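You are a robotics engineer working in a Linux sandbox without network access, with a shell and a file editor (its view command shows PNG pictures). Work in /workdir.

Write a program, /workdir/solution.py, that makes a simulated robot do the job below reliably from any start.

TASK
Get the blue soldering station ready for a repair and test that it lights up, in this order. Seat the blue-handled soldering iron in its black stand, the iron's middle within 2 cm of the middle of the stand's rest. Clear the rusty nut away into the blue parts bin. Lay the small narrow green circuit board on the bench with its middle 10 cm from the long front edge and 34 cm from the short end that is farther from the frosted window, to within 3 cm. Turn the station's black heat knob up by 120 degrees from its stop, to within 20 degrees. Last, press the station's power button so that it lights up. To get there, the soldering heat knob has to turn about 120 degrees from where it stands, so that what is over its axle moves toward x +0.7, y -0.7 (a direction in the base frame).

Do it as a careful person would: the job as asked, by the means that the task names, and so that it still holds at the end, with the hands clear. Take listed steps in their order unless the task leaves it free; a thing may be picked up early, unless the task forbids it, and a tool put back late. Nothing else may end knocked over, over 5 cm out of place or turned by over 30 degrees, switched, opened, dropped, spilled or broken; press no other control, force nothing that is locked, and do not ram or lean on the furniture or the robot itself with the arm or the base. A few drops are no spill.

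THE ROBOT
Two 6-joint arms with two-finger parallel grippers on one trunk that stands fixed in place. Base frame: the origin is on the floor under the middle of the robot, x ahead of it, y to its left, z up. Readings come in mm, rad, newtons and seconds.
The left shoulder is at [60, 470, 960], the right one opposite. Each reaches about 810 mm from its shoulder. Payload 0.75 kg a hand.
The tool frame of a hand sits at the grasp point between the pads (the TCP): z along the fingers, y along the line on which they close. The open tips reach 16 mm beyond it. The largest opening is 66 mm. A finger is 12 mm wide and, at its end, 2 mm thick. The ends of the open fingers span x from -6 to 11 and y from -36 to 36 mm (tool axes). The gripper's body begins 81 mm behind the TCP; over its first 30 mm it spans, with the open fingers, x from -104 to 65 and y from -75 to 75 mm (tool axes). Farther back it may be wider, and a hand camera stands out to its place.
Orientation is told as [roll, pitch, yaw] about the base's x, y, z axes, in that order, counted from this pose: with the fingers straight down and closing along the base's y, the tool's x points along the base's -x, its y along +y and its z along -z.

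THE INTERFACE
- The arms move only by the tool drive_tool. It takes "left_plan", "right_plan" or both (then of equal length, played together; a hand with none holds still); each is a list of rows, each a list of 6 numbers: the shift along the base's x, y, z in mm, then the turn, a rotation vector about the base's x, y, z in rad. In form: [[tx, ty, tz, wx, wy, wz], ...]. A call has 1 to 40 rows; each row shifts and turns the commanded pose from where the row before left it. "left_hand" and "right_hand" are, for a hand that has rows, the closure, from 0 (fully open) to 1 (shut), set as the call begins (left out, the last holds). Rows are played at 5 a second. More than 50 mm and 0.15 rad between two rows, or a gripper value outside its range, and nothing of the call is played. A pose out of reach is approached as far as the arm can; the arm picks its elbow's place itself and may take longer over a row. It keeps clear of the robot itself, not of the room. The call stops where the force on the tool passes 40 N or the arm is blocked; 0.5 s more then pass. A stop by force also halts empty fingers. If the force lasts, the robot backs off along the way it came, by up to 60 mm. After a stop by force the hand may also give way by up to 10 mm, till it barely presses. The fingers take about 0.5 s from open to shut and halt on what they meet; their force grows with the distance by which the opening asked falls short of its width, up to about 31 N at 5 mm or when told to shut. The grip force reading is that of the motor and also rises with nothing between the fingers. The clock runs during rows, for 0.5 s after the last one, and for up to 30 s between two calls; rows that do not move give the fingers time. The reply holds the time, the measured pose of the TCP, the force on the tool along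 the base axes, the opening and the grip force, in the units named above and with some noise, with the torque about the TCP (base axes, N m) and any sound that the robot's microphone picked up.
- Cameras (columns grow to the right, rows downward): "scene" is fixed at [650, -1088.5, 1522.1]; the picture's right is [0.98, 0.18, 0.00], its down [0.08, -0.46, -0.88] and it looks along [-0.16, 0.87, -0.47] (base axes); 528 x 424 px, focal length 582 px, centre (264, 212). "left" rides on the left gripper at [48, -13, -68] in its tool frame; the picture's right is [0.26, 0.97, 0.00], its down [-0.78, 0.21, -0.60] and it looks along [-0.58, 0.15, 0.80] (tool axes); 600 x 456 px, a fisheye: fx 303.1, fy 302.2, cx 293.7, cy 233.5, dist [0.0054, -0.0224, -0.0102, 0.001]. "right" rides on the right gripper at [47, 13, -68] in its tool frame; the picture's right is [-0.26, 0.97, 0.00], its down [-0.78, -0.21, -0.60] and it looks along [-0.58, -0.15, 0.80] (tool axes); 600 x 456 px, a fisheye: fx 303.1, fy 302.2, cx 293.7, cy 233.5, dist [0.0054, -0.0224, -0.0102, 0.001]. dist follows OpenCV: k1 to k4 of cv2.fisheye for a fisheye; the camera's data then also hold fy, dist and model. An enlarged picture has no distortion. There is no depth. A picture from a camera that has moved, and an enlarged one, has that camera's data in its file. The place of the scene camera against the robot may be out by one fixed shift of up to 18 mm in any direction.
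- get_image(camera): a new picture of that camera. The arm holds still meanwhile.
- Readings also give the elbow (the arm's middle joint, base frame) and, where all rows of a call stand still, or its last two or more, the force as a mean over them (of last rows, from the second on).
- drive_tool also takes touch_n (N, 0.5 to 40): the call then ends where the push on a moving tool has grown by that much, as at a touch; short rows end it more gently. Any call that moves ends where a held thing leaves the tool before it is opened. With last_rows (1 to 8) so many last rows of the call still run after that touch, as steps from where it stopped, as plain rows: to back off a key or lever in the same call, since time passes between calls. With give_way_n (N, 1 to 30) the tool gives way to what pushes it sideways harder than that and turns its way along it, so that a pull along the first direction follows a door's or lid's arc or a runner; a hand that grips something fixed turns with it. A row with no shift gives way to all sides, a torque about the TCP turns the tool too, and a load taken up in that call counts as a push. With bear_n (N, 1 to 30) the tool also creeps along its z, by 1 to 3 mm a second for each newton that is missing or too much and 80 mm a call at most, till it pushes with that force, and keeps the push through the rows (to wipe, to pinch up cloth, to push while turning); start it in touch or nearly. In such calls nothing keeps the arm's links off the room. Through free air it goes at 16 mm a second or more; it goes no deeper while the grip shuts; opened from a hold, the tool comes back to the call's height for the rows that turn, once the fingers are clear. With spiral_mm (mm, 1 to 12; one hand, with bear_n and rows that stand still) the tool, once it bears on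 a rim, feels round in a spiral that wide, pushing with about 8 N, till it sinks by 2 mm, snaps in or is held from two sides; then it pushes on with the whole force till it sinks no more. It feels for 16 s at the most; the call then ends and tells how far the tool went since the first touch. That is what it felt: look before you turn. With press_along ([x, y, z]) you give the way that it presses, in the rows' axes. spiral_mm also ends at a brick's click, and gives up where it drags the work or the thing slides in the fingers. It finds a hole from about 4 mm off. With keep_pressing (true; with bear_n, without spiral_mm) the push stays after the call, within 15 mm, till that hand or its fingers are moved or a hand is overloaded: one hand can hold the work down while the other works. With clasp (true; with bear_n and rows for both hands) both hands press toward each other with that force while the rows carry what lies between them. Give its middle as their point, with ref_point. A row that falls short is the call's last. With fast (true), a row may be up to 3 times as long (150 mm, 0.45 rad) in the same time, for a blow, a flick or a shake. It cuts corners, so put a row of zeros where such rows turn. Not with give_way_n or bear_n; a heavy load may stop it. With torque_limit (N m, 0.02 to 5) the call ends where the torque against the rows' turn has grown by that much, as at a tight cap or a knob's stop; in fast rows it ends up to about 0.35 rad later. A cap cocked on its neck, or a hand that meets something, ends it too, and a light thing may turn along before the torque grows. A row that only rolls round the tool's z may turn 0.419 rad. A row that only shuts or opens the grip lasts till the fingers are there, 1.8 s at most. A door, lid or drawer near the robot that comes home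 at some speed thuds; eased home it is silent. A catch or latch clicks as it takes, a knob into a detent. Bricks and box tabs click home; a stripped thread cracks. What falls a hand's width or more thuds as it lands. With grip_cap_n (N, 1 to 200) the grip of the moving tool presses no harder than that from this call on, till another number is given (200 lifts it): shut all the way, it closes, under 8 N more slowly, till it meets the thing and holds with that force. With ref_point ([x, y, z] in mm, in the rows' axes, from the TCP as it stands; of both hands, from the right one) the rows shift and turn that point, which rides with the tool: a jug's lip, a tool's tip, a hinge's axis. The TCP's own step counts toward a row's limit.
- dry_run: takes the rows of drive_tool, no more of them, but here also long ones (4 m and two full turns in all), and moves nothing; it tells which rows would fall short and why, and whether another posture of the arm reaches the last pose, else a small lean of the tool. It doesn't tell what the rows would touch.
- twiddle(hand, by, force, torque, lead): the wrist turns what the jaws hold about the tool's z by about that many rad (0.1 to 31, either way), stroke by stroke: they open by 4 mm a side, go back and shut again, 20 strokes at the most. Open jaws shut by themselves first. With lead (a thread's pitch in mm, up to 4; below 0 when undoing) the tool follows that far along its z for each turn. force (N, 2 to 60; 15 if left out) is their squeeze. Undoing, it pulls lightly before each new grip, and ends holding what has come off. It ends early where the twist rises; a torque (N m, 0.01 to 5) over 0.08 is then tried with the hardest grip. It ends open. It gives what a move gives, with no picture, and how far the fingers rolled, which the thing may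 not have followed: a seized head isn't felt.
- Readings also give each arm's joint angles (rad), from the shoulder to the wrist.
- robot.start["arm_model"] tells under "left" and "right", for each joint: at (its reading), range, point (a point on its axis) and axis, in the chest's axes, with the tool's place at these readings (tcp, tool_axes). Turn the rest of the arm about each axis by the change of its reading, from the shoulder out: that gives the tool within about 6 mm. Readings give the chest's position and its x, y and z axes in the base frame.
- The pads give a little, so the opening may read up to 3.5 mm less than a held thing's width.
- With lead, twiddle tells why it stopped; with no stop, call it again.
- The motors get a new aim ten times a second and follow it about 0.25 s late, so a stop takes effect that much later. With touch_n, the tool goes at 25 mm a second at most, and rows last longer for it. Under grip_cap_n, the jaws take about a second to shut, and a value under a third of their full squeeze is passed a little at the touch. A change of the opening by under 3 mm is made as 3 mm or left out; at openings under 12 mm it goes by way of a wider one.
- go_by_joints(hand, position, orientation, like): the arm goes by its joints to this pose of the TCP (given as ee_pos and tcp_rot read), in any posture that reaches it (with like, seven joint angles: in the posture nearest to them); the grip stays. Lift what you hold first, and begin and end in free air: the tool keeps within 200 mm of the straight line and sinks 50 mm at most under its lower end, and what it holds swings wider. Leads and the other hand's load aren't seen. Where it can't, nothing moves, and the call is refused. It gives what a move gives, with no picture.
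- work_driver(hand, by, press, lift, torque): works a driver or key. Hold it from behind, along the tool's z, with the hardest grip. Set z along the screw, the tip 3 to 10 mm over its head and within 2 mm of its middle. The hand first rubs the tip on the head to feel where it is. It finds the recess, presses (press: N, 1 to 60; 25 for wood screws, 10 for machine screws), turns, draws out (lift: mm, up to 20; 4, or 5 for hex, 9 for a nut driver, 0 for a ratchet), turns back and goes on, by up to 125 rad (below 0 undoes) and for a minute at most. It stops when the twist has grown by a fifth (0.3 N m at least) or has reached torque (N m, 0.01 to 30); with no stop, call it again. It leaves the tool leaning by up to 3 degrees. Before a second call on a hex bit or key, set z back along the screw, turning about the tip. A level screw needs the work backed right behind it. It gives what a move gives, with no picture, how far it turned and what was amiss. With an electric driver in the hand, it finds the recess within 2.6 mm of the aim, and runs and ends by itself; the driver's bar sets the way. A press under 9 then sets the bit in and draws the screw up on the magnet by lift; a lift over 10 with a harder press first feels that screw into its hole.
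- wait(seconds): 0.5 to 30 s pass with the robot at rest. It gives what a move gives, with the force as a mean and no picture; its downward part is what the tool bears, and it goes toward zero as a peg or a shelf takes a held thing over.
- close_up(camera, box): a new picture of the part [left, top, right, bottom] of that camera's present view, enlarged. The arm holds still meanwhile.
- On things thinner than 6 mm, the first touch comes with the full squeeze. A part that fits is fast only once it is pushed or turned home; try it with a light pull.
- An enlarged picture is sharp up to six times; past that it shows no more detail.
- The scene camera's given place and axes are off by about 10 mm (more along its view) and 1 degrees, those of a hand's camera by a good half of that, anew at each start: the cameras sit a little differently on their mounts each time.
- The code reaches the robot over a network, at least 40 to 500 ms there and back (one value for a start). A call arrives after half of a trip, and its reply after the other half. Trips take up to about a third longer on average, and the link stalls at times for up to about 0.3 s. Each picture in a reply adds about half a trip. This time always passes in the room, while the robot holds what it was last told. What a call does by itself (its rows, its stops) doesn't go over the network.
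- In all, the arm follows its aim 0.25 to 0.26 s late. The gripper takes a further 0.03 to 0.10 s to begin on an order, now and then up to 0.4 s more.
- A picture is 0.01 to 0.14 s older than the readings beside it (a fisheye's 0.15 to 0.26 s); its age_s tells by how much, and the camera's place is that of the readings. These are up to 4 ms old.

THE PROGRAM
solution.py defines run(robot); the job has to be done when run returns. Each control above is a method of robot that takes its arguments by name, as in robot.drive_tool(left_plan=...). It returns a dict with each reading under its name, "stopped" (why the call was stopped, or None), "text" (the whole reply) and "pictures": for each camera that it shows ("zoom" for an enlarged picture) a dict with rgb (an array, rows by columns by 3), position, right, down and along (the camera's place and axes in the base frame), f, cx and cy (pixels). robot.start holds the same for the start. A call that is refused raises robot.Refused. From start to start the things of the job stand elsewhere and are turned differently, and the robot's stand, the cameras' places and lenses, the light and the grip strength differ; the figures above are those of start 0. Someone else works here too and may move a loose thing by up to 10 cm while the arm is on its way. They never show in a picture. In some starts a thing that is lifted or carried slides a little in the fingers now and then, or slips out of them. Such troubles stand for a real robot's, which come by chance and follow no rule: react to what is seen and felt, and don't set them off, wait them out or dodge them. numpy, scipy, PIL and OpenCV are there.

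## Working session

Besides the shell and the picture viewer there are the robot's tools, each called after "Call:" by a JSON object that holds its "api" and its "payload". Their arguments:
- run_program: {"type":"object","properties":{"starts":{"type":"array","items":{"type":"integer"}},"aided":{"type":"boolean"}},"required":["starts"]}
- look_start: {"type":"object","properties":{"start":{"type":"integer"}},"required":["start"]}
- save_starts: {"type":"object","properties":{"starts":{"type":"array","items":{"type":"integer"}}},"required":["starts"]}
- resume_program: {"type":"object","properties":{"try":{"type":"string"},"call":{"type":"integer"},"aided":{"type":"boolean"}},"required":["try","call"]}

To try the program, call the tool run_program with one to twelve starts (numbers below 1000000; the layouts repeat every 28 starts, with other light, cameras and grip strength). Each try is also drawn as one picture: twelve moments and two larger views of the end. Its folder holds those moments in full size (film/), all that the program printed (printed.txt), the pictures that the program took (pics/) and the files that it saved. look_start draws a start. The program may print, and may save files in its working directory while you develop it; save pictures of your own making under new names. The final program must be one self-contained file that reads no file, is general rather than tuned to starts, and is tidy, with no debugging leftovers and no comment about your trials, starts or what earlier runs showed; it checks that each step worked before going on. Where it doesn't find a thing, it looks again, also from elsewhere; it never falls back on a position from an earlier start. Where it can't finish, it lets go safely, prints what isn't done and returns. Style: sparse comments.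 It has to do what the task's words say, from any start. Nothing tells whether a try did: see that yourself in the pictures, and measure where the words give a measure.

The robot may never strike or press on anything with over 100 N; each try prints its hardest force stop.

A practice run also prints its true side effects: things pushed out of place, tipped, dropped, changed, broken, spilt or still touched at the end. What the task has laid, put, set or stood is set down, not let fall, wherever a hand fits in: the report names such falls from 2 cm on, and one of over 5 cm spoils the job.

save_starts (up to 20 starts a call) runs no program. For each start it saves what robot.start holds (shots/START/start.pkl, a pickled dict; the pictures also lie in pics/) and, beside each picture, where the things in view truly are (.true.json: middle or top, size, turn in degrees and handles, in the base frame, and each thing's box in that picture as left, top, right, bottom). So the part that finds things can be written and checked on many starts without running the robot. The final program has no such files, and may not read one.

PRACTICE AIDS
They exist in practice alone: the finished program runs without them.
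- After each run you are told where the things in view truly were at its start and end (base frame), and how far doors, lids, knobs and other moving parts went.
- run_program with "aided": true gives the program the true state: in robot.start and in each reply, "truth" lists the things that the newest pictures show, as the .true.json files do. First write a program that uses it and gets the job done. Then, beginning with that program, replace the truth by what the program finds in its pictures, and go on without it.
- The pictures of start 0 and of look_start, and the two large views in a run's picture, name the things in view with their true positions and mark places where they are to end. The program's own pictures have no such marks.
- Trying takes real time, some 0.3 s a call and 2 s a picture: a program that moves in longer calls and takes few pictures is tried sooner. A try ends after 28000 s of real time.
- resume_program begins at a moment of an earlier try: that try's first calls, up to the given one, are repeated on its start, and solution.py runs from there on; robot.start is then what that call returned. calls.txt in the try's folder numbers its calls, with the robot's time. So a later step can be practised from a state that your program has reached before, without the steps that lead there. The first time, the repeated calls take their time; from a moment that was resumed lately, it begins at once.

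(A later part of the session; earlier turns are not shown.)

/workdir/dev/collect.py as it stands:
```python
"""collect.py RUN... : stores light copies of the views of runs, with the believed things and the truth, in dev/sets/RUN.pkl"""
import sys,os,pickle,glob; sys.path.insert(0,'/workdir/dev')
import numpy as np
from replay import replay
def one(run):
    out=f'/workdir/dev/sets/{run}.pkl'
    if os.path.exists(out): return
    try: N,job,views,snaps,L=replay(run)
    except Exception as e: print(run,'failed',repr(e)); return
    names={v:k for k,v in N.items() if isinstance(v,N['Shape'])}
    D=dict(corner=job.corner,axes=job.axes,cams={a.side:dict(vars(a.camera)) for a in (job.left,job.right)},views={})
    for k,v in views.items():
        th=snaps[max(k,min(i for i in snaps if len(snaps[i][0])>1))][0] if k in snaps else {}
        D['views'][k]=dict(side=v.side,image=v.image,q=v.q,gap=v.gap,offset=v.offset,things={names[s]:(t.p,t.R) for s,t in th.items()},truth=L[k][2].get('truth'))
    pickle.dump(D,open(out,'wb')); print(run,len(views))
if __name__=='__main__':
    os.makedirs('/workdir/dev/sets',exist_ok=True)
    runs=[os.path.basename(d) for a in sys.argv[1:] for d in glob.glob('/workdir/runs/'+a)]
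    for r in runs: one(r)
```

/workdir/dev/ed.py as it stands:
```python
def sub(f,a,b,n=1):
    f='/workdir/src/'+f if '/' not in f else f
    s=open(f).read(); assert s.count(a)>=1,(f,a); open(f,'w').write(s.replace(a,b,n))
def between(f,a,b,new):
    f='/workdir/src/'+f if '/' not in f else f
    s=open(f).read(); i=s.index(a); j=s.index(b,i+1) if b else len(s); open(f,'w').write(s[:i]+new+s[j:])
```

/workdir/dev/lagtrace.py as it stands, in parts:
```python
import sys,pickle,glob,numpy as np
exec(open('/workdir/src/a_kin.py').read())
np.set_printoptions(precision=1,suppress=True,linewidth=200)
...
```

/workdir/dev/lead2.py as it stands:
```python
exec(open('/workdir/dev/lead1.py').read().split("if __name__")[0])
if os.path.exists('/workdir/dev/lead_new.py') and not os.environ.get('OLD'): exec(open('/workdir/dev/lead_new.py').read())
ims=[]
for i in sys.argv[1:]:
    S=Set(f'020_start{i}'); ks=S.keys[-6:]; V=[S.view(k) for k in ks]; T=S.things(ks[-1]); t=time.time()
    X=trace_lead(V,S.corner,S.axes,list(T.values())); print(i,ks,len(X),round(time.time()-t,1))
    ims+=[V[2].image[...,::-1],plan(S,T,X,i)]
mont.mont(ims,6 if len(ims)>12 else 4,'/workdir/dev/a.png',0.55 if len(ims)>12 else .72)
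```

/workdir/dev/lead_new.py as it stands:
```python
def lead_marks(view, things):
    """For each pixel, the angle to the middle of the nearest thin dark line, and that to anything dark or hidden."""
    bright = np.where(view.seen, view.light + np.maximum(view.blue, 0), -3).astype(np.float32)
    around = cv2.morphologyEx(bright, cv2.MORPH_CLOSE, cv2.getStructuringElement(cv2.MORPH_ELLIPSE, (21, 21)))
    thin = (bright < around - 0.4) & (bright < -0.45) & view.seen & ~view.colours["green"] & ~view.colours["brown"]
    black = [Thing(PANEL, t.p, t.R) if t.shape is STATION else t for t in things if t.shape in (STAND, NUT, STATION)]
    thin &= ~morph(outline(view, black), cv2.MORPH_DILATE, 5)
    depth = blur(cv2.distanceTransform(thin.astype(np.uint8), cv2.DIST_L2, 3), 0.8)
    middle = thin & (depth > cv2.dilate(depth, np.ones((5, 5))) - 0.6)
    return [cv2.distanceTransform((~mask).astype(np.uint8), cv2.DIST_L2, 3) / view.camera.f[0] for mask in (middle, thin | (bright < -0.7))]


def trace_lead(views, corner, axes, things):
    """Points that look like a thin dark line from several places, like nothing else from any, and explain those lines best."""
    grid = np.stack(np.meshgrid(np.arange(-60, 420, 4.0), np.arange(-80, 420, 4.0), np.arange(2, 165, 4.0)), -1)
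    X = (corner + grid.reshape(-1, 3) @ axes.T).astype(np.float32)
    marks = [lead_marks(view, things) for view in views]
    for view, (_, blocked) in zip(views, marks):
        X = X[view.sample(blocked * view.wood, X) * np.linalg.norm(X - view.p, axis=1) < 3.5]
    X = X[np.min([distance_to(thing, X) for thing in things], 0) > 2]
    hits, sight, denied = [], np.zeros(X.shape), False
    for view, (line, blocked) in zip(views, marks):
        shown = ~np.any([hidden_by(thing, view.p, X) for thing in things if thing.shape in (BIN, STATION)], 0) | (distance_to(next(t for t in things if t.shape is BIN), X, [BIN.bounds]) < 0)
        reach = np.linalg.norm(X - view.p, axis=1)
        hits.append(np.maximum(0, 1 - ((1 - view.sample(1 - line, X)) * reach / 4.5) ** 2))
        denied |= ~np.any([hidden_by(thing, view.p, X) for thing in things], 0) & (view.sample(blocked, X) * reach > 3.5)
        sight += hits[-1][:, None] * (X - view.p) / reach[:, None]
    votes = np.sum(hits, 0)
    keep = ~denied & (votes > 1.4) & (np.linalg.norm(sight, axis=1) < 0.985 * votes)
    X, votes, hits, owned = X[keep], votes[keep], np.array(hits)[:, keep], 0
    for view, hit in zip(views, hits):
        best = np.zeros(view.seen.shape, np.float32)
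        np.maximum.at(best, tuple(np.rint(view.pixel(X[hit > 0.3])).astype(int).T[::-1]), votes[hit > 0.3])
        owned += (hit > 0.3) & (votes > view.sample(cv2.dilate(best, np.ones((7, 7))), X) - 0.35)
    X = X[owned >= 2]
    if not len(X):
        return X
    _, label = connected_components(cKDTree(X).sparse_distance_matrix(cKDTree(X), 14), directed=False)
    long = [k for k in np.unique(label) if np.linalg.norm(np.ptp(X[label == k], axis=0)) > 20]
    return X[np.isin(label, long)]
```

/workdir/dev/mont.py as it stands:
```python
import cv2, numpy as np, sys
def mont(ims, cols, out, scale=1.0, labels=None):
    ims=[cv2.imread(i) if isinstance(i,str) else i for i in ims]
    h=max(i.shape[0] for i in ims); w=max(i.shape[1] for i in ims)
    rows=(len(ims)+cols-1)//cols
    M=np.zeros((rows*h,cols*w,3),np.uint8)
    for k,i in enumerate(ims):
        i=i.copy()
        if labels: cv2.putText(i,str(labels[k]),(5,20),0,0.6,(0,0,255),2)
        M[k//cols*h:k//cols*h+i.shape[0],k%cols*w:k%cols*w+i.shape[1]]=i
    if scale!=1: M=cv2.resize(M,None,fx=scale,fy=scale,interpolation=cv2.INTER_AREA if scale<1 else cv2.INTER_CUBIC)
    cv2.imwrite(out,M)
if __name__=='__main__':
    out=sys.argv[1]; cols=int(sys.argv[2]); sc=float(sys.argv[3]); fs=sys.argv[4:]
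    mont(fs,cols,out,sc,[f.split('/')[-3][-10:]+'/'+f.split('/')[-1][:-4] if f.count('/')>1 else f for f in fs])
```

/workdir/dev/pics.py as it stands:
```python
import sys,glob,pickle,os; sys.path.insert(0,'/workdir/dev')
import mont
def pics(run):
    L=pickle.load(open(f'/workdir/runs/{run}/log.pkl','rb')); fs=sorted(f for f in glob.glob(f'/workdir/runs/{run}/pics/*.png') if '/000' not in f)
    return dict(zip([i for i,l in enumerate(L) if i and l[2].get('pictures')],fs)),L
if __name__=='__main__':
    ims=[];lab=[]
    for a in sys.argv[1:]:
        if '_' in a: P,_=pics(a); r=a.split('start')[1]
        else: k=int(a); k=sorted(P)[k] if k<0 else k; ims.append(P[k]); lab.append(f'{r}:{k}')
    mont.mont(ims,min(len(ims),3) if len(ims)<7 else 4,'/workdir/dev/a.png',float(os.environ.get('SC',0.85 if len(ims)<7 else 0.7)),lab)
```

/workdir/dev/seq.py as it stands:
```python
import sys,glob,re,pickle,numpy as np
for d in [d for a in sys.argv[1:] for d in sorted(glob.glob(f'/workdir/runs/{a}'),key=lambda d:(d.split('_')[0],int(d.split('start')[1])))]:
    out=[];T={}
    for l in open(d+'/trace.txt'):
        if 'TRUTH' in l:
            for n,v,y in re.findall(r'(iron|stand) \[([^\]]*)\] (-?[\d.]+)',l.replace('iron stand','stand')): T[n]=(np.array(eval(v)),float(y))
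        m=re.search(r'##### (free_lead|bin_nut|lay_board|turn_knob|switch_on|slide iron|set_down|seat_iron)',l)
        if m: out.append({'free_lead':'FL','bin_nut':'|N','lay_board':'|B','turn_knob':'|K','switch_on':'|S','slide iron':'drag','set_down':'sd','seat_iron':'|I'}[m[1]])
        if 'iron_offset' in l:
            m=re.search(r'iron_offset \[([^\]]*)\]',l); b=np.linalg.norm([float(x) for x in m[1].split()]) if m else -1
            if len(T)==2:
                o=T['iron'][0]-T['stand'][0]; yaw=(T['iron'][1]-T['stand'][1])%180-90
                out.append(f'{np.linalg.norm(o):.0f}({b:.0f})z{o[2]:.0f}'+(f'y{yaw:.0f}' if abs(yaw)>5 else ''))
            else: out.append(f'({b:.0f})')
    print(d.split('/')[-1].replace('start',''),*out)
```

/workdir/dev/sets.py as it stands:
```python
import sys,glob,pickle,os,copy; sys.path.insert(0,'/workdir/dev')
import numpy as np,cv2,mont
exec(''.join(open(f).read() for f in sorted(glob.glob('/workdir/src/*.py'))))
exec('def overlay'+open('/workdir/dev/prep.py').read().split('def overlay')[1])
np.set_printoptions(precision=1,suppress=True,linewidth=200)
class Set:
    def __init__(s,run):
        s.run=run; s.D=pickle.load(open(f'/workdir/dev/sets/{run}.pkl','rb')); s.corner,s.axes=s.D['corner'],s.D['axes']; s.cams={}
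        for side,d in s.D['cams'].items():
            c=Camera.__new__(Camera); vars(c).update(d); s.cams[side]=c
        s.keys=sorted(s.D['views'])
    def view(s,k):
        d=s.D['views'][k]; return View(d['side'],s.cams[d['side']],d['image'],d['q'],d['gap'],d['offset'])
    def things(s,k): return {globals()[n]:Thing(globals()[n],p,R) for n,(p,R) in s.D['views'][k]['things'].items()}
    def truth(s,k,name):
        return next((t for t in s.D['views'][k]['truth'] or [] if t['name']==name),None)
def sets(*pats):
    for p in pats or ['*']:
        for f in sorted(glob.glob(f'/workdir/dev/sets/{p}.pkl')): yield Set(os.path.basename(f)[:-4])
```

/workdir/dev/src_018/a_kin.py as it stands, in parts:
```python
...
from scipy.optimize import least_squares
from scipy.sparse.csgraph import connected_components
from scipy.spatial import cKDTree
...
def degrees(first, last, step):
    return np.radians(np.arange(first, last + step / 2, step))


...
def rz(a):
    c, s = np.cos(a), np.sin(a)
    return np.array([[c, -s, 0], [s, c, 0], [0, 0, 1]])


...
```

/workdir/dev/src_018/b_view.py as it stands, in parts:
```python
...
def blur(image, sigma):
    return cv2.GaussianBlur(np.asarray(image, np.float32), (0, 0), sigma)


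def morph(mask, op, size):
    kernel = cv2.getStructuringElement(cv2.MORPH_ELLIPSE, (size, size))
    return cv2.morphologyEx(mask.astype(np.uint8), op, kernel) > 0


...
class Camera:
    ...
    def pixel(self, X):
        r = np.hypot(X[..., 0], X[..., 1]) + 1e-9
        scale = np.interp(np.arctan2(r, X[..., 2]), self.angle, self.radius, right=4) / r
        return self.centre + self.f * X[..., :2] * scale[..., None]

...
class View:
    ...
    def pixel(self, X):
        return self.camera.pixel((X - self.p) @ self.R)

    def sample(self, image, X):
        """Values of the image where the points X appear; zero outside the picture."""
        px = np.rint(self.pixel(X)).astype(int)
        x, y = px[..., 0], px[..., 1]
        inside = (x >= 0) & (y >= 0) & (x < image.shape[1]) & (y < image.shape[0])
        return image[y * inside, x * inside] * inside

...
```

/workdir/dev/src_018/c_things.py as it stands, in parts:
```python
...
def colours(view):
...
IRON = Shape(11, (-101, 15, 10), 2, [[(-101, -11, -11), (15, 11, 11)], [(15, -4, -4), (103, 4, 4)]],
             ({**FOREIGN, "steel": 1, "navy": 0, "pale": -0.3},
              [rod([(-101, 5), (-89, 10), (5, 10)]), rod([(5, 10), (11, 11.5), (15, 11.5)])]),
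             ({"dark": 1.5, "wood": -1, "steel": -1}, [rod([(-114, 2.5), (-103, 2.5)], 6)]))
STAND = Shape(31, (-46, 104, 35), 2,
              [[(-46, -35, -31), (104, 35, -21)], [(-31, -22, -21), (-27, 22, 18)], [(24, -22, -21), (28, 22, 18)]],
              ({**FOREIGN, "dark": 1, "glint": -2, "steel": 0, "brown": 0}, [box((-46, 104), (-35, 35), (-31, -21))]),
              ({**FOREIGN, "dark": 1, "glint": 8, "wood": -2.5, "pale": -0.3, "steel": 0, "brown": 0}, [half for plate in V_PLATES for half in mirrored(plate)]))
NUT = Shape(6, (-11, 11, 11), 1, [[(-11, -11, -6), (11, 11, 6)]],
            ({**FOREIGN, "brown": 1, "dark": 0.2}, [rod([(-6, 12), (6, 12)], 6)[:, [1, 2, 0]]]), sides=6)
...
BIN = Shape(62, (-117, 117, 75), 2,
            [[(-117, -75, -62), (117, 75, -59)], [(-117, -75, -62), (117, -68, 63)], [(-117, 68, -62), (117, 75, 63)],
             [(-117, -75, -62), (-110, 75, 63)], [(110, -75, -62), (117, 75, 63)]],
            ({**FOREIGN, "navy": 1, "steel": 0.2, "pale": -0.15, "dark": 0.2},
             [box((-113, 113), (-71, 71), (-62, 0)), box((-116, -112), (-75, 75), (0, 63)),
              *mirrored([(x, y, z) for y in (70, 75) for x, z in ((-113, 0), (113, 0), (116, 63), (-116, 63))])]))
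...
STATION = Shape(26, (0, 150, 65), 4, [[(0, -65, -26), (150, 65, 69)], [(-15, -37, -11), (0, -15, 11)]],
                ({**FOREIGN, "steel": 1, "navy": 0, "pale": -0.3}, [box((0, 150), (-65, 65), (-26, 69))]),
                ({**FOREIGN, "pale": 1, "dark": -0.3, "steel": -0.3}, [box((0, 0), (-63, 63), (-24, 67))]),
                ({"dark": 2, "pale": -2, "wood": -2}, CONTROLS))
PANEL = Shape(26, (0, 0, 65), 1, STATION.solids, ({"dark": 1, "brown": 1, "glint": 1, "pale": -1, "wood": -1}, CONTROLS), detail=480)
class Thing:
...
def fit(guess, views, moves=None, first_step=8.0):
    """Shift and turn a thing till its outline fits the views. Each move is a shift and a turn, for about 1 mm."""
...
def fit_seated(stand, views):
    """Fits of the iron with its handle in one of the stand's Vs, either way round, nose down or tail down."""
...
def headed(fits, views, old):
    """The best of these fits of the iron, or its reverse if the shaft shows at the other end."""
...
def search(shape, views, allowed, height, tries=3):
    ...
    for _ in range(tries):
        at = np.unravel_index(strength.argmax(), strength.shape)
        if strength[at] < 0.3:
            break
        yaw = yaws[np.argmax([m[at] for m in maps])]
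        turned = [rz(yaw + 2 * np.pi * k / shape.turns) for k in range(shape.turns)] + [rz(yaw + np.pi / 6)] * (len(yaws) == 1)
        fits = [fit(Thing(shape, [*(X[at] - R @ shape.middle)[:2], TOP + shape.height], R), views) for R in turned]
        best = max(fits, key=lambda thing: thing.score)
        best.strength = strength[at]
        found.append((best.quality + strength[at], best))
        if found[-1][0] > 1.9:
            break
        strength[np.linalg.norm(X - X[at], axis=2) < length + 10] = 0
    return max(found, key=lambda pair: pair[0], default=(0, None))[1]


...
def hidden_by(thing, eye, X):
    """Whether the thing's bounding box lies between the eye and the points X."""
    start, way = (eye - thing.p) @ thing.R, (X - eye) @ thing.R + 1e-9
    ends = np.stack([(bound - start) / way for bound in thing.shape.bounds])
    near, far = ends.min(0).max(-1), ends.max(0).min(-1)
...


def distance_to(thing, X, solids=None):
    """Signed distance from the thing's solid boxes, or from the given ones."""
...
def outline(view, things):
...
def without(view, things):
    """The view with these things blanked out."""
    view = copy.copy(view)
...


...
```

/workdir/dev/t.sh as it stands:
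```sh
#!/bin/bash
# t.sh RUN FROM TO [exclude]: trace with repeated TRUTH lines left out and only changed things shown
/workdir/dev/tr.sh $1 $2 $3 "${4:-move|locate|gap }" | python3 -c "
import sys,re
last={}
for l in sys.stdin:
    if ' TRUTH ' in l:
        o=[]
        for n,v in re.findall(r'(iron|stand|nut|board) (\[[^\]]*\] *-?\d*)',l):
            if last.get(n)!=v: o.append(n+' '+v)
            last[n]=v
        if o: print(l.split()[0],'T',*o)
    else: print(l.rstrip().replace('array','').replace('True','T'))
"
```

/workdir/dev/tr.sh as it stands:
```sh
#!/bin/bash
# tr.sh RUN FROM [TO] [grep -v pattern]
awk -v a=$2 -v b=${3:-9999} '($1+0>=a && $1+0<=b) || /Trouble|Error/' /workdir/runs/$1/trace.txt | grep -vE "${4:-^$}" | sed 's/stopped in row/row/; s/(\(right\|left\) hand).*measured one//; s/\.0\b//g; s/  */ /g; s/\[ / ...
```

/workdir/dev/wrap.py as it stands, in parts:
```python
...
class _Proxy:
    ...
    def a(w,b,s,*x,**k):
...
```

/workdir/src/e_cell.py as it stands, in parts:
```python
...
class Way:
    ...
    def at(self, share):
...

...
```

```bash
cd /workdir; cp -r src dev/src_020; cat > /tmp/e.py <<'EOF'
import sys; sys.path.insert(0,'/workdir/dev')
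from ed import *
between('c_things.py','def trace_lead(',None,'''def lead_marks(view, things):
    """For each pixel, the angle to the middle of the nearest thin dark line, and that to anything dark or hidden."""
    bright = np.where(view.seen, view.light + np.maximum(view.blue, 0), -3).astype(np.float32)
    around = cv2.morphologyEx(bright, cv2.MORPH_CLOSE, cv2.getStructuringElement(cv2.MORPH_ELLIPSE, (21, 21)))
    thin = (bright < around - 0.4) & (bright < -0.45) & (view.light < -0.78)
    black = [Thing(PANEL, t.p, t.R) if t.shape is STATION else t for t in things if t.shape in (STAND, NUT, STATION)]
    thin &= view.seen & ~view.colours["green"] & ~view.colours["brown"] & ~morph(outline(view, black), cv2.MORPH_DILATE, 5)
    depth = blur(cv2.distanceTransform(thin.astype(np.uint8), cv2.DIST_L2, 3), 0.8)
    middle = thin & (depth > cv2.dilate(depth, np.ones((5, 5))) - 0.6)
    return [cv2.distanceTransform((~mask).astype(np.uint8), cv2.DIST_L2, 3) / view.camera.f[0] for mask in (middle, thin | (bright < -0.7))]


def joined(X):
    """The points that form long strands, with the short gaps between them filled."""
    links = minimum_spanning_tree(cKDTree(X).sparse_distance_matrix(cKDTree(X), 32)).tocoo()
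    label = connected_components(links, directed=False)[1]
    long = np.isin(label, [k for k in np.unique(label) if np.linalg.norm(np.ptp(X[label == k], axis=0)) > 45])
    gaps = long[links.row] & (links.data > 8)
    return np.concatenate([X[long], *np.linspace(X[links.row[gaps]], X[links.col[gaps]], 7)[1:-1]])


def trace_lead(views, corner, axes, things):
    """Points that look like a thin dark line from several places, like nothing else from any, and explain those lines best."""
    grid = np.stack(np.meshgrid(np.arange(-60, 420, 4.0), np.arange(-80, 420, 4.0), np.arange(2, 150, 4.0)), -1)
    X = (corner + grid.reshape(-1, 3) @ axes.T).astype(np.float32)
    marks = [lead_marks(view, things) for view in views]
    for view, (_, blocked) in zip(views, marks):
        X = X[view.sample(blocked * view.wood, X) * np.linalg.norm(X - view.p, axis=1) < 3.5]
    X = X[np.min([distance_to(thing, X) for thing in things], 0) > 2]
    hits, sight, denied = [], np.zeros(X.shape), False
    for view, (line, blocked) in zip(views, marks):
        reach = np.linalg.norm(X - view.p, axis=1)
        hits.append(np.maximum(0, 1 - ((1 - view.sample(1 - line, X)) * reach / 4.5) ** 2))
        denied |= ~np.any([hidden_by(thing, view.p, X) for thing in things], 0) & (view.sample(blocked, X) * reach > 3.5)
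        sight += hits[-1][:, None] * (X - view.p) / reach[:, None]
    votes = np.sum(hits, 0)
    keep = ~denied & (votes > 1.4) & (np.linalg.norm(sight, axis=1) < 0.985 * votes)
    X, votes, wins = X[keep], votes[keep], 0
    for view, hit in zip(views, np.array(hits)[:, keep] > 0.3):
        best = np.zeros(view.seen.shape, np.float32)
        np.maximum.at(best, tuple(np.rint(view.pixel(X[hit])).astype(int).T[::-1]), votes[hit])
        wins += hit & (votes > view.sample(cv2.dilate(best, np.ones((7, 7))), X) - 0.35)
    return joined(X[wins >= 2]) if np.any(wins >= 2) else X[:0]
''')
sub('a_kin.py','import connected_components','import connected_components, minimum_spanning_tree')
sub('c_things.py','        best.strength = strength[at]\n','')
EOF
python3 /tmp/e.py; mv dev/lead_new.py dev/lead_old_draft.py; python3 dev/lead2.py 4 5 6 9 11 13 16 17 18 21 23 26
```

```text
4 [32, 34, 36, 38, 40, 42] 314 1.9
5 [32, 34, 36, 38, 40, 42] 499 1.8
6 [46, 48, 50, 52, 54, 56] 187 1.9
9 [31, 33, 35, 37, 39, 41] 355 2.1
11 [45, 47, 49, 51, 53, 55] 346 1.8
13 [35, 37, 39, 41, 43, 45] 353 1.8
16 [45, 47, 49, 51, 53, 55] 314 1.7
17 [60, 62, 64, 66, 68, 70] 300 1.7
18 [33, 35, 37, 39, 41, 43] 215 1.8
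21 [44, 46, 48, 50, 52, 54] 403 1.8
23 [32, 34, 36, 38, 40, 42] 314 1.8
26 [32, 34, 36, 38, 40, 42] 390 1.8
```

View /workdir/dev/a.png

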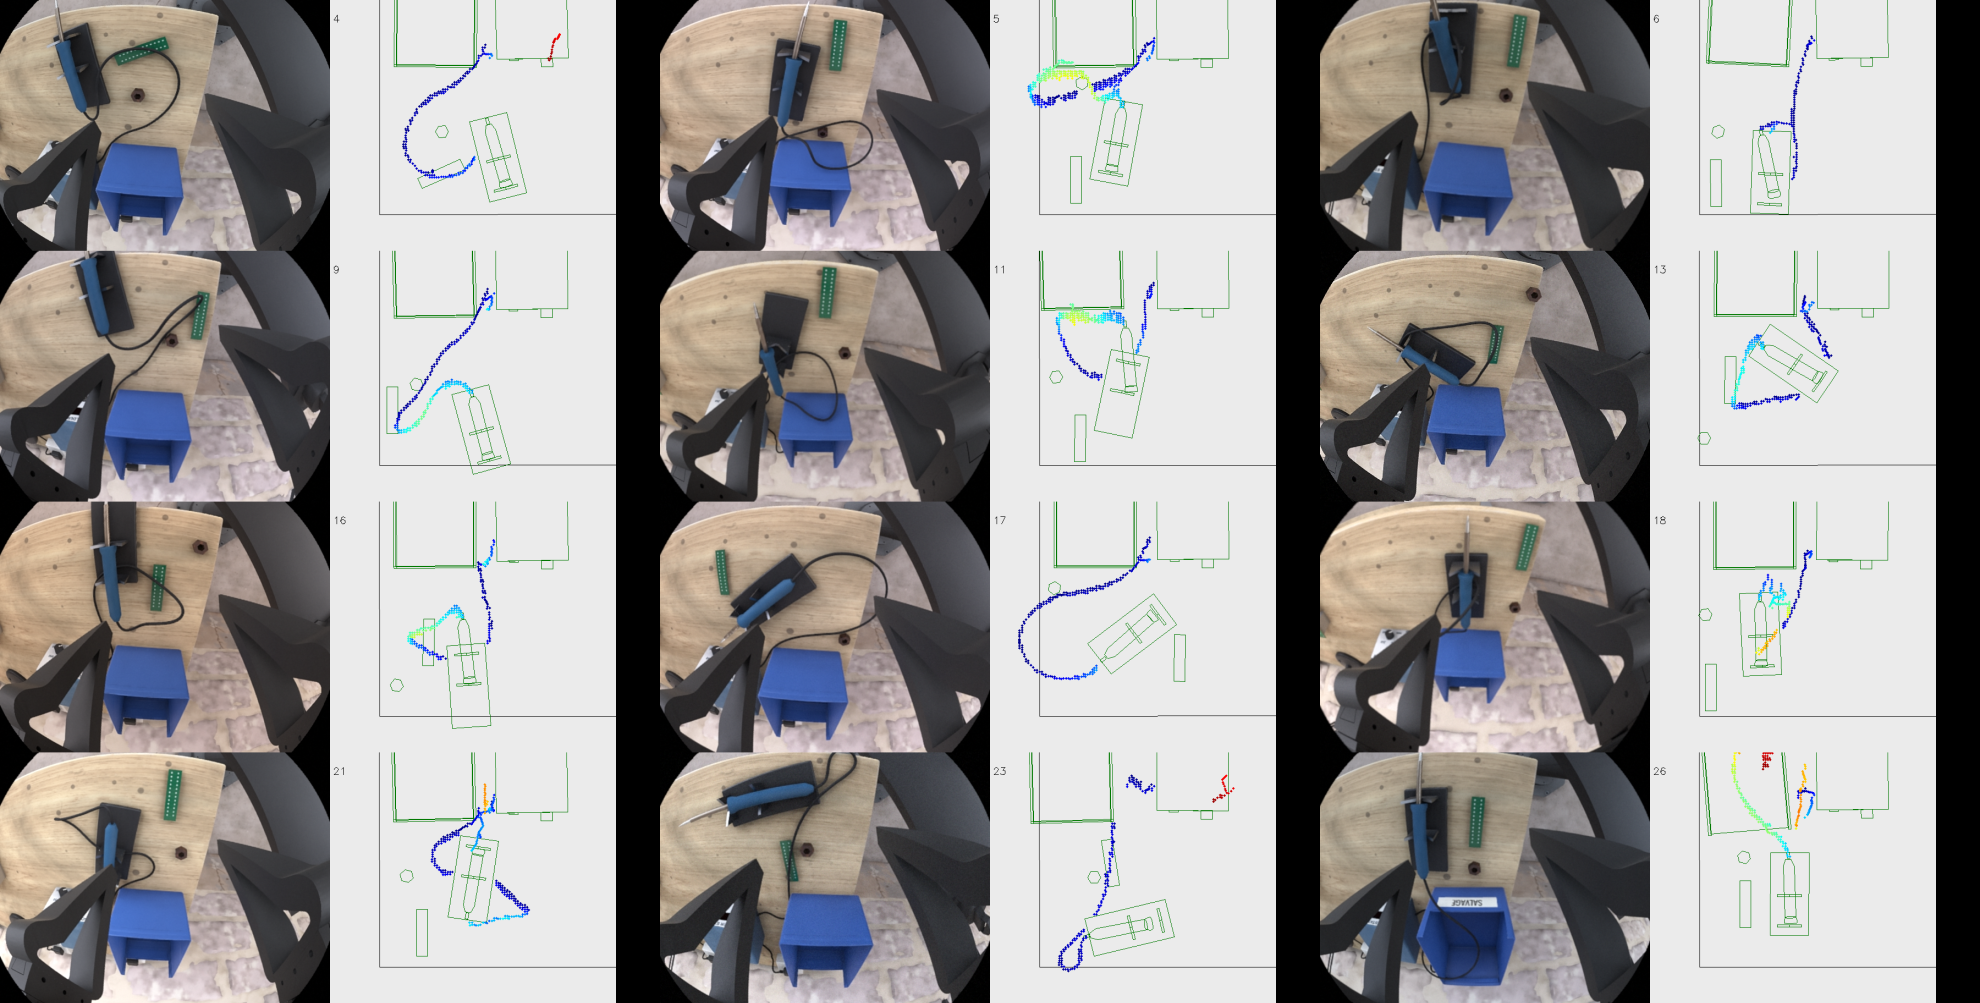

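```bash
cd /workdir; python3 dev/seq.py '017*' '018*' '019*' '020*'
```

```text
017_0 |I 9(10)z5 |N 9(9)z5 |B 9(10)z5 |K 9(9)z5 |S 9(9)z5
017_2 |I drag 79(78)z-5 FL 78(79)z-5 FL
017_3 |I 18(16)z17y10 FL 16(11)z16 |N 16(15)z16 |B 16(14)z16 |K 16(16)z16 |S 16(16)z16
017_8 |I 9(10)z5 |N 9(10)z5 |B 9(11)z5 |K 9(67)z5 |I 28(51)z8
017_10 |I drag 9(9)z5 |N 9(12)z5 |B 9(10)z5 |K 9(11)z5 |S 9(9)z5
017_11 |I
017_15 |I 17(18)z11 FL 9(9)z6 |N 9(10)z6 |B 9(13)z6 |K 9(11)z6 |S 9(10)z6
017_16 |I 10(8)z6 |N
017_17 |I 9(10)z6 |N 9(10)z6 |B
017_20 |I 13(12)z5 |N 13(13)z5 |B 13(12)z5 |K 13(11)z5 |S 13(12)z5
017_21 |I 9(10)z5 |N 9(10)z5 |B 9(11)z5 |K
017_27 |I 9(11)z5 |N
018_2 |I drag 13(12)z7 |N 13(12)z7 |B 13(11)z7 |K 13(13)z7 |S 13(12)z7
018_6 |I 15(16)z9 |N 15(15)z9 |B 22(19)z13y21 |K 22(19)z13y21 |S 22(18)z13y21
018_8 |I 10(12)z7 |N 10(12)z7 |B 10(12)z7 |K 10(11)z7 |S 10(11)z7
018_11 |I 14(13)z11y12 |N 14(14)z11y12 |B 14(14)z11y12 |K 14(14)z11y12 |S 14(14)z11y12
018_16 sd |I 9(9)z5 |N 9(11)z5 |B
018_17 |I 26(25)z12y7
018_18 |I 20(21)z19y11 FL sd
018_19 |I 9(10)z6 |N 9(11)z6 |B 9(11)z6 |K 9(11)z6 |S 9(10)z8
018_21 |I 9(10)z5 |N 9(10)z5 |B 9(10)z5 |K
018_22 sd |I 14(12)z5 |N 14(12)z5 |B 14(12)z5 |K 14(12)z5 |S 14(13)z5
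018_24 sd |I 11(13)z8 |N sd
018_27 sd |I 9(12)z5 |N 9(11)z5 |B 9(11)z5 |K 9(10)z5 |S 9(10)z5
019_1 |I 14(13)z5 |N 14(13)z5 |B 14(13)z5 |K 14(13)z5 |S 14(14)z5
019_4 |I 12(12)z6 |N 12(13)z6 |B 12(12)z6 |K 12(12)z6 |S 12(12)z6
019_5 |I 11(11)z5 |N 952(239)z-811y-26 948(242)z-811y-40 |I drag
019_7 |I 14(13)z5 |N 14(13)z5 |B 14(13)z5 |K 14(13)z5 |S 14(13)z5
019_9 |I sd 287(286)z-20y75 sd 138(138)z-20y27 14(12)z5 |N
019_12 |I 12(13)z11 |N 12(15)z11 |B 12(16)z11 |K 12(15)z11 |S 12(14)z11
019_13 |I 13(13)z6 |N 13(16)z6 |B 81(81)z-20y75 81(80)z-20y75 |I 14(17)z10 |K 19(19)z13y13 |S 19(19)z13y13 19(16)z13y13
019_14 |I 13(13)z5 |N 13(11)z5 |B 13(13)z5 |K 13(12)z5 |S 13(12)z5
019_23 |I 17(22)z17y-6 FL 13(12)z5 |N 13(13)z5 |B 13(13)z5 |K 13(12)z5 |S 13(13)z5
019_25 |I 12(12)z5 |N 12(13)z5 |B 12(12)z5 |K 12(12)z5 |S 12(12)z5
019_26 |I 12(11)z5 |N 12(12)z5 |B 12(11)z5 |K 12(11)z5 |S 12(11)z5
020_4 |I 11(11)z5
020_5 |I 11(10)z5
020_6 sd |I 19(17)z18y13
020_9 |I 14(12)z5
020_11 |I 18(17)z15y16
020_13 |I 13(13)z5
020_16 sd |I 9(10)z5
020_17 sd |I 15(13)z7
020_18 |I 13(15)z6
020_21 |I 14(12)z5
020_23 |I 17(16)z17y-7
020_26 |I 10(9)z5
```

```bash
cd /workdir; cat > dev/seat5.py <<'EOF'
exec(open('/workdir/dev/sets.py').read())
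import time
def refine(iron,views):
    moves=[[*a,0,0,0] for a in iron.R.T]+[[*np.cross(a,45*iron.R[:,0])/50,*a/50] for a in iron.R.T[1:]]
    return fit(iron,views,moves,2.0)
for S in sets('020*'):
    ks=S.keys[-6:]; V=[S.view(k) for k in ks]; T=S.things(ks[-1])
    tr=[(S.truth(k,'soldering iron'),S.truth(k,'iron stand')) for k in ks]; a,b=[t for t in tr if t[0] and t[1]][-1]
    P=lambda t:np.array(t.get('centre') or t.get('top'))
    st=fit(T[STAND],[without(v,[T[IRON]]) for v in V]); Vi=[without(v,[T[STATION],T[BIN]]) for v in V]
    i0=headed(fit_seated(st,Vi),Vi,T[IRON]); t=time.time(); i1=refine(i0,Vi); t=time.time()-t
    L=st.R@rz(np.pi*(st.R[:,0]@i0.R[:,0]<0))
    o=(P(a)-P(b))@L
    print(S.run,'true',o,'%.1f'%np.linalg.norm(o),'| old',(i0.p-st.p)@L-o,'%.1f'%np.linalg.norm(i0.p-st.p),'| new',(i1.p-st.p)@L-o,'%.1f'%np.linalg.norm(i1.p-st.p),'| stand',(st.p-P(b))@L,'iron',(i1.p-P(a))@L,'q %.2f %.2f dip %.0f %.0f t %.1f'%(i0.quality,i1.quality,np.degrees(i0.R[2,0]),np.degrees(i1.R[2,0]),t))
EOF
python3 dev/seat5.py
```

```text
020_start11 true [ 5.5  8.4 15. ] 18.0 | old [ 3.3  4.  -4.9] 18.2 | new [ 1.   1.2 -2. ] 17.4 | stand [-7.3  0.4  0. ] iron [-6.3  1.7 -2. ] q 0.78 0.84 dip 1 2 t 0.2
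020_start13 true [12.4  0.7  5. ] 13.3 | old [-1.1  2.1 -0.3] 12.5 | new [-0.3 -3.6  3.4] 15.0 | stand [1.5 9.3 0. ] iron [1.2 5.6 3.4] q 0.86 0.91 dip -6 -4 t 0.1
020_start16 true [7.9 1.7 5. ] 9.5 | old [1.4 0.3 0.3] 10.9 | new [ 0.4 -0.8 -0.5] 9.5 | stand [ 0.2 -3.4  0. ] iron [ 0.6 -4.2 -0.5] q 0.84 0.86 dip -6 -7 t 0.2
020_start17 true [12.9  1.7  7. ] 14.8 | old [-3.6  0.7  3.1] 13.9 | new [-4.  -0.8  1.7] 12.5 | stand [5.4 0.4 0. ] iron [ 1.4 -0.3  1.7] q 0.94 0.97 dip 1 -0 t 0.3
020_start18 true [11.2 -1.9  6. ] 12.9 | old [ 1.6  1.1 -0.7] 13.9 | new [ 3.1  1.  -0.4] 15.5 | stand [-6.1  1.1  0. ] iron [-3.   2.1 -0.4] q 0.86 0.85 dip -5 -5 t 0.2
020_start21 true [13.  -0.7  5. ] 14.0 | old [-4.1  0.7  1.5] 11.0 | new [-3.1  0.2  1.4] 11.8 | stand [ 1.9 -0.4  0. ] iron [-1.2 -0.2  1.4] q 0.94 0.94 dip -4 -3 t 0.2
020_start23 true [-2.9 -2.9 17. ] 17.5 | old [-1.9 -1.9  2.9] 21.1 | new [-2.  -2.3 -1. ] 17.6 | stand [0.8 2.  0. ] iron [-1.2 -0.4 -1. ] q 0.88 0.96 dip 13 16 t 0.2
020_start26 true [9.2 0.6 5. ] 10.5 | old [ 0.5  0.2 -1.4] 10.3 | new [-1.7  0.1 -2.1] 8.1 | stand [ 1.5 -0.9  0. ] iron [-0.2 -0.7 -2.1] q 0.90 0.91 dip -8 -7 t 0.1
020_start4 true [10.3  0.3  5. ] 11.4 | old [-0.4  0.5  1. ] 11.6 | new [-1.  -0.5  0.1] 10.7 | stand [1.  3.1 0. ] iron [0.  2.6 0.1] q 0.89 0.90 dip -5 -6 t 0.2
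020_start5 true [10.   0.3  5. ] 11.2 | old [ 0.3 -0.3  0.2] 11.5 | new [-0.2  0.2  0.2] 11.1 | stand [-4.6  3.4  0. ] iron [-4.8  3.6  0.2] q 0.90 0.91 dip -6 -5 t 0.1
020_start6 true [ 1.2  7.1 18. ] 19.4 | old [-1.1 -2.3 -1.7] 17.0 | new [-0.7 -0.2 -3. ] 16.5 | stand [0.2 0.2 0. ] iron [-0.5 -0.  -3. ] q 0.84 0.86 dip 14 13 t 0.2
020_start9 true [13.  -0.8  5. ] 14.0 | old [-2.3  0.4 -0.7] 11.6 | new [-2.3 -0.1 -1.1] 11.4 | stand [6.8 1.7 0. ] iron [ 4.5  1.6 -1.1] q 0.93 0.93 dip -7 -7 t 0.1
```

```bash
cd /workdir; grep -n '#####' runs/018_start24/trace.txt | head -30; dev/t.sh 018_start24 60 200 'locate|move' | cut -c1-170 | head -70; cat runs/018_start24/printed.txt
```

```text
15:11 ##### make_room
16:11 ##### move_aside circuit board
26:17 ##### set_down
34:23 ##### hunt circuit board
39:25 ##### seat_iron
54:34 ##### hunt stand
80:48 ##### bin_nut
104:63 ##### set_down
116:70 ##### hunt nut
127:76 ##### hunt nut
140:88 ##### hunt nut
62 gap 0 -> 22.9 33
62 bin_way cost 7 gap 32 z [4.1 1.6 -9 ] x [-9.1 0.7 -4 ]
63 STOP row 13 [[-3.5,4.4,-0.1],[5,1.5,6.5]]
63 ##### set_down
64 gap 66 -> 65.9 0.1
65 gap 66 -> 65.9 0.2
67 T iron [349,-171,939] -39 stand [344,-165,931] -126 nut [480,-125,910] 105 board [358,3,903] 45
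67 shows_nut False
68 gap 66 -> 65.9 0.1
70 shows_nut False
70 ##### hunt nut
72 nut_way cost 33.6 gap 39 z [6.5 -0.5 -7.6] x [7.6 1.5 6.4]
73 gap 39 -> 39.1 0.1
76 ##### hunt nut
86 gap 0 -> 11.3 32.8
87 gap 39 -> 39.5 0.1
88 ##### hunt nut
91 T nut [484,-125,910] 146
Stopped: the nut is not in sight. Not done: nut in the bin, circuit board in its place, heat knob turned up, station switched on.
```

```bash
cd /workdir; sed -n 80,175p runs/018_start24/trace.txt | grep -v TRUTH | cut -c1-190; python3 dev/pics.py 018_start24 60 67 70 72 75 78 80 84 91 93 95 97 2>&1 | tail -1; python3 - <<'EOF'
import sys; sys.path.insert(0,'/workdir/dev')
from pics import pics
print(sorted(pics('018_start24')[0]))
EOF
```

```text
48 ##### bin_nut
49   move right 19 calls 1 at [ 351. -423. 1146.] err [ 1.3 -0.1  1. ] F [12.  2.  6.] gap 65.7 
53   move left 9 calls 1 at [ 377.   92. 1102.] err [ 0.1 -1.6  0. ] F [-5.  8. -3.] gap 65.9 
55   move left 7 calls 1 at [ 315.   -7. 1075.] err [ 0.2  0.3 -0.2] F [-9. 17. -8.] gap 65.9 
56 locate left True jump [-1.1 -8.9  2.8] [-0.3 -3.5  3. ]
56 locate left True jump [-2.2  0.7  0. ] [ 0.3  0.  -0. ]
56 find bin True [101.1 383.   62. ] yaw 90 q 0.95 seen 1.00 moved [ 2. -1.  0.]
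56 find circuit board True [ 30.5 156.8   3.5] yaw 90 q 0.85 seen 1.00 moved [0. 0. 0.]
56 find nut True [ 99.4 180.1   6. ] yaw 120 q 0.55 seen 1.00 moved [0.9 1.3 0. ]
56 nut_way cost 14.1 gap 46 z [ 4.1 -0.  -9.1] x [-9.1  0.1 -4.1]
57   gap 46 -> 46.0 0.0
58   move left 16 calls 1 at [413. -16. 958.] err [0.3 0.5 0. ] F [-2.  2.  3.] gap 46.0 
59 locate left True jump [ 1.6  1.  -0.2] [-0.3 -0.3  0.3]
59 find nut True [ 98.7 180.3   6. ] yaw 123 q 0.74 seen 1.00 moved [-0.7  0.2  0. ]
60   move left 4 calls 1 at [420. -26. 934.] err [-0.1 -1.4  1.2] F [-11.  19.  -3.] gap 46.0 
61   move left 4 calls 1 at [426. -30. 920.] err [ 0.5 -1.2  3.1] F [-14.  18.  -0.] gap 46.0 
62   gap 0 -> 22.9 33.0
62 bin_way cost 7.0 gap 32 z [ 4.1  1.6 -9. ] x [-9.1  0.7 -4. ]
63 STOP stopped in row 13 (left hand): the held thing left the tool; the commanded pose is now the measured one [[-3.5, 4.4, -0.1], [5.0, 1.5, 6.5]]
63   move left 29 calls 1 at [ 424.  -24. 1059.] err [-174.4 -105.7  -15.6] F [-4.  4. -0.] gap 0.0 stopped in row 13 (left hand): the held thing left the tool; the commanded pose is now the
63 ##### set_down
64   gap 66.0 -> 65.9 0.1
65   gap 66.0 -> 65.9 0.2
66   move left 18 calls 1 at [ 498.  140. 1102.] err [ 1.2 -0.3 -3. ] F [ 3. -4. -6.] gap 65.9 
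67 locate left True jump [-1.4  0.3 -1.1] [ 0.4  0.2 -0.3]
67 shows_nut False
68   gap 66.0 -> 65.9 0.1
69   move left 31 calls 1 at [ 521.  164. 1106.] err [ 0.2 -0.7 -0.8] F [-16.   8.  -8.] gap 65.9 
70 locate left False jump [0. 0. 0.] [0. 0. 0.]
70 shows_nut False
70 ##### hunt nut
71   move left 20 calls 1 at [ 342.    1. 1071.] err [-0.2  1.4 -3.3] F [-6. 10. -4.] gap 65.9 
72 locate left True jump [ 0.8 -1.5  1.4] [-0.5  0.   0. ]
72 find nut True [211.9 154.1   6. ] yaw -115 q 0.51 seen 1.00 moved [ 116.6  -28.  -139.7]
72 nut_way cost 33.6 gap 39 z [ 6.5 -0.5 -7.6] x [7.6 1.5 6.4]
73   gap 39 -> 39.1 0.1
75   move left 43 calls 2 at [460. -96. 949.] err [0.1 0.8 1.2] F [-13.  16.  -1.] gap 39.1 
76 locate left True jump [ 1.4  3.  -1.4] [ 0.1  0.  -0. ]
76 find nut False [211.9 154.1   6. ] yaw -115 q 0.51 seen 1.00 moved [0. 0. 0.]
76 ##### hunt nut
78   move left 43 calls 2 at [ 373.  -54. 1069.] err [-2.4  0.2 -0.8] F [ 10. -15.   1.] gap 39.1 
79 locate left True jump [-0.2 -1.8  1.5] [ 0.2 -0.4  0.3]
79 find nut True [211.2 153.8   6. ] yaw -112 q 0.62 seen 1.00 moved [-0.7 -0.2  0. ]
81   move left 43 calls 2 at [460. -97. 949.] err [ 0.8 -0.   1.5] F [-1.  1.  4.] gap 39.1 
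82 locate left True jump [ 0.6  2.4 -1. ] [-0.2  0.2 -0.1]
83   move left 4 calls 1 at [ 468. -110.  927.] err [-1.5  0.6  0.2] F [-9. 14.  1.] gap 39.1 
85   move left 4 calls 2 at [ 477. -120.  917.] err [-0.  -1.   4.1] F [-14.  19.   3.] gap 39.1 
86   gap 0 -> 11.3 32.8
87   gap 39 -> 39.5 0.1
88   move left 6 calls 1 at [457. -97. 954.] err [-0.9  0.5 -0.6] F [ 20. -28.   1.] gap 39.5 
88 ##### hunt nut
90   move left 44 calls 2 at [ 373.  -54. 1070.] err [-2.1  0.2 -0.1] F [ 12. -21.   5.] gap 39.5 
91 locate left True jump [-0.2 -1.9  1.6] [ 0.2 -0.2  0.3]
91 find nut False [211.2 153.8   6. ] yaw -112 q 0.62 seen 1.00 moved [0. 0. 0.]
92   move left 9 calls 1 at [ 444.    3. 1070.] err [-1.5  0.9  0. ] F [-8.  9. -4.] gap 39.5 
93 locate left True jump [-1.2  0.8 -0.2] [-0.  -0.  -0.2]
93 find nut False [211.2 153.8   6. ] yaw -112 q 0.62 seen 1.00 moved [0. 0. 0.]
94   move left 12 calls 1 at [ 293.  -41. 1071.] err [-2.1  2.3 -3.2] F [ 2. -1. -7.] gap 39.5 
95 locate left True jump [ 0.6 -2.3 -0.3] [-0.2  0.1 -0.1]
95 find nut False [211.2 153.8   6. ] yaw -112 q 0.62 seen 1.00 moved [0. 0. 0.]
96   move left 10 calls 1 at [ 386.   41. 1074.] err [-1.4  1.8 -0.2] F [ 16. -20.   8.] gap 39.5 
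97 locate left True jump [-2.2  1.   0.8] [-0.   0.1  0. ]
97 find nut False [211.2 153.8   6. ] yaw -112 q 0.62 seen 1.00 moved [0. 0. 0.]
98   move left 24 calls 1 at [ 349.  423. 1145.] err [-1.   0.2  0.1] F [11. -2.  6.] gap 39.5 
99   move right 4 calls 1 at [ 348. -423. 1147.] err [-1.5 -0.3  1.7] F [-4. -0. -2.] gap 65.7 
calls 100 real 354 cpu 28
KeyError: 60
[3, 5, 7, 9, 11, 14, 19, 25, 28, 34, 36, 38, 46, 48, 52, 54, 56, 59, 67, 70, 72, 76, 79, 82, 91, 93, 95, 97]
```

```bash
cd /workdir; python3 dev/pics.py 018_start24 72 76 79 82 91 93 && python3 dev/collect.py 018_start24
```

```text
Stopped: the nut is not in sight. Not done: nut in the bin, circuit board in its place, heat knob turned up, station switched on.
018_start24 27
```

View /workdir/dev/a.png

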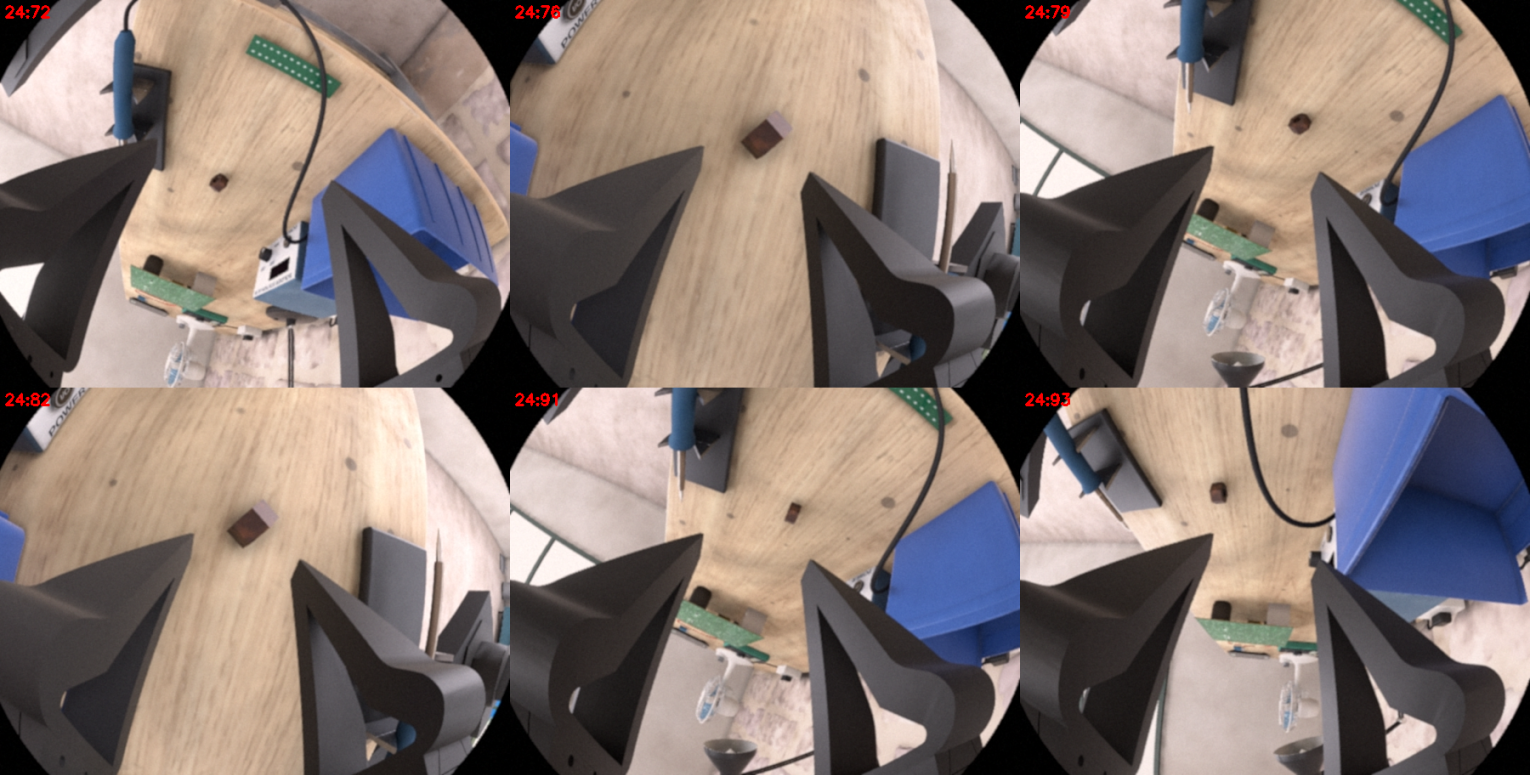

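```bash
cd /workdir; python3 - <<'EOF'
exec(open('/workdir/dev/sets.py').read())
S=Set('018_start16'); print(S.keys)
ims=[]
for k in S.keys[-8:]:
    t=S.truth(k,'green circuit board'); v=S.view(k)
    print(k,t and {a:b for a,b in t.items() if a not in('box','name')})
    ims.append(v.image[...,::-1])
    if t:
        p=np.array(t.get('centre') or t.get('top'),float); px=v.pixel(p).astype(int); print(px)
mont.mont(ims,4,'/workdir/dev/a.png',.8,S.keys[-8:])
EOF
```

```text
[3, 5, 7, 9, 11, 14, 19, 26, 29, 34, 36, 38, 46, 48, 54, 56, 60, 66, 68, 70, 78, 87, 89, 92, 97, 104, 106, 108, 110, 112, 114, 116, 118]
104 {'centre': [510.0, -248.0, 910.0], 'size': [85.0, 20.0, 7.0], 'yaw': 56.0, 'tilt': 170, 'foot_top_z': [900.0, 921.0]}
[327 113]
106 {'centre': [510.0, -248.0, 910.0], 'size': [85.0, 20.0, 7.0], 'yaw': 56.0, 'tilt': 170, 'foot_top_z': [900.0, 921.0]}
[413 123]
108 {'centre': [510.0, -248.0, 910.0], 'size': [85.0, 20.0, 7.0], 'yaw': 56.0, 'tilt': 170, 'foot_top_z': [900.0, 921.0]}
[249 144]
110 {'centre': [510.0, -248.0, 910.0], 'size': [85.0, 20.0, 7.0], 'yaw': 56.0, 'tilt': 170, 'foot_top_z': [900.0, 921.0]}
[ 88 187]
112 {'centre': [510.0, -248.0, 910.0], 'size': [85.0, 20.0, 7.0], 'yaw': 56.0, 'tilt': 170, 'foot_top_z': [900.0, 921.0]}
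[ 53 168]
114 {'centre': [510.0, -248.0, 910.0], 'size': [85.0, 20.0, 7.0], 'yaw': 56.0, 'tilt': 170, 'foot_top_z': [900.0, 921.0]}
[280 175]
116 {'centre': [510.0, -248.0, 910.0], 'size': [85.0, 20.0, 7.0], 'yaw': 56.0, 'tilt': 170, 'foot_top_z': [900.0, 921.0]}
[195  52]
118 {'centre': [510.0, -248.0, 910.0], 'size': [85.0, 20.0, 7.0], 'yaw': 56.0, 'tilt': 170, 'foot_top_z': [900.0, 921.0]}
[462 108]
```

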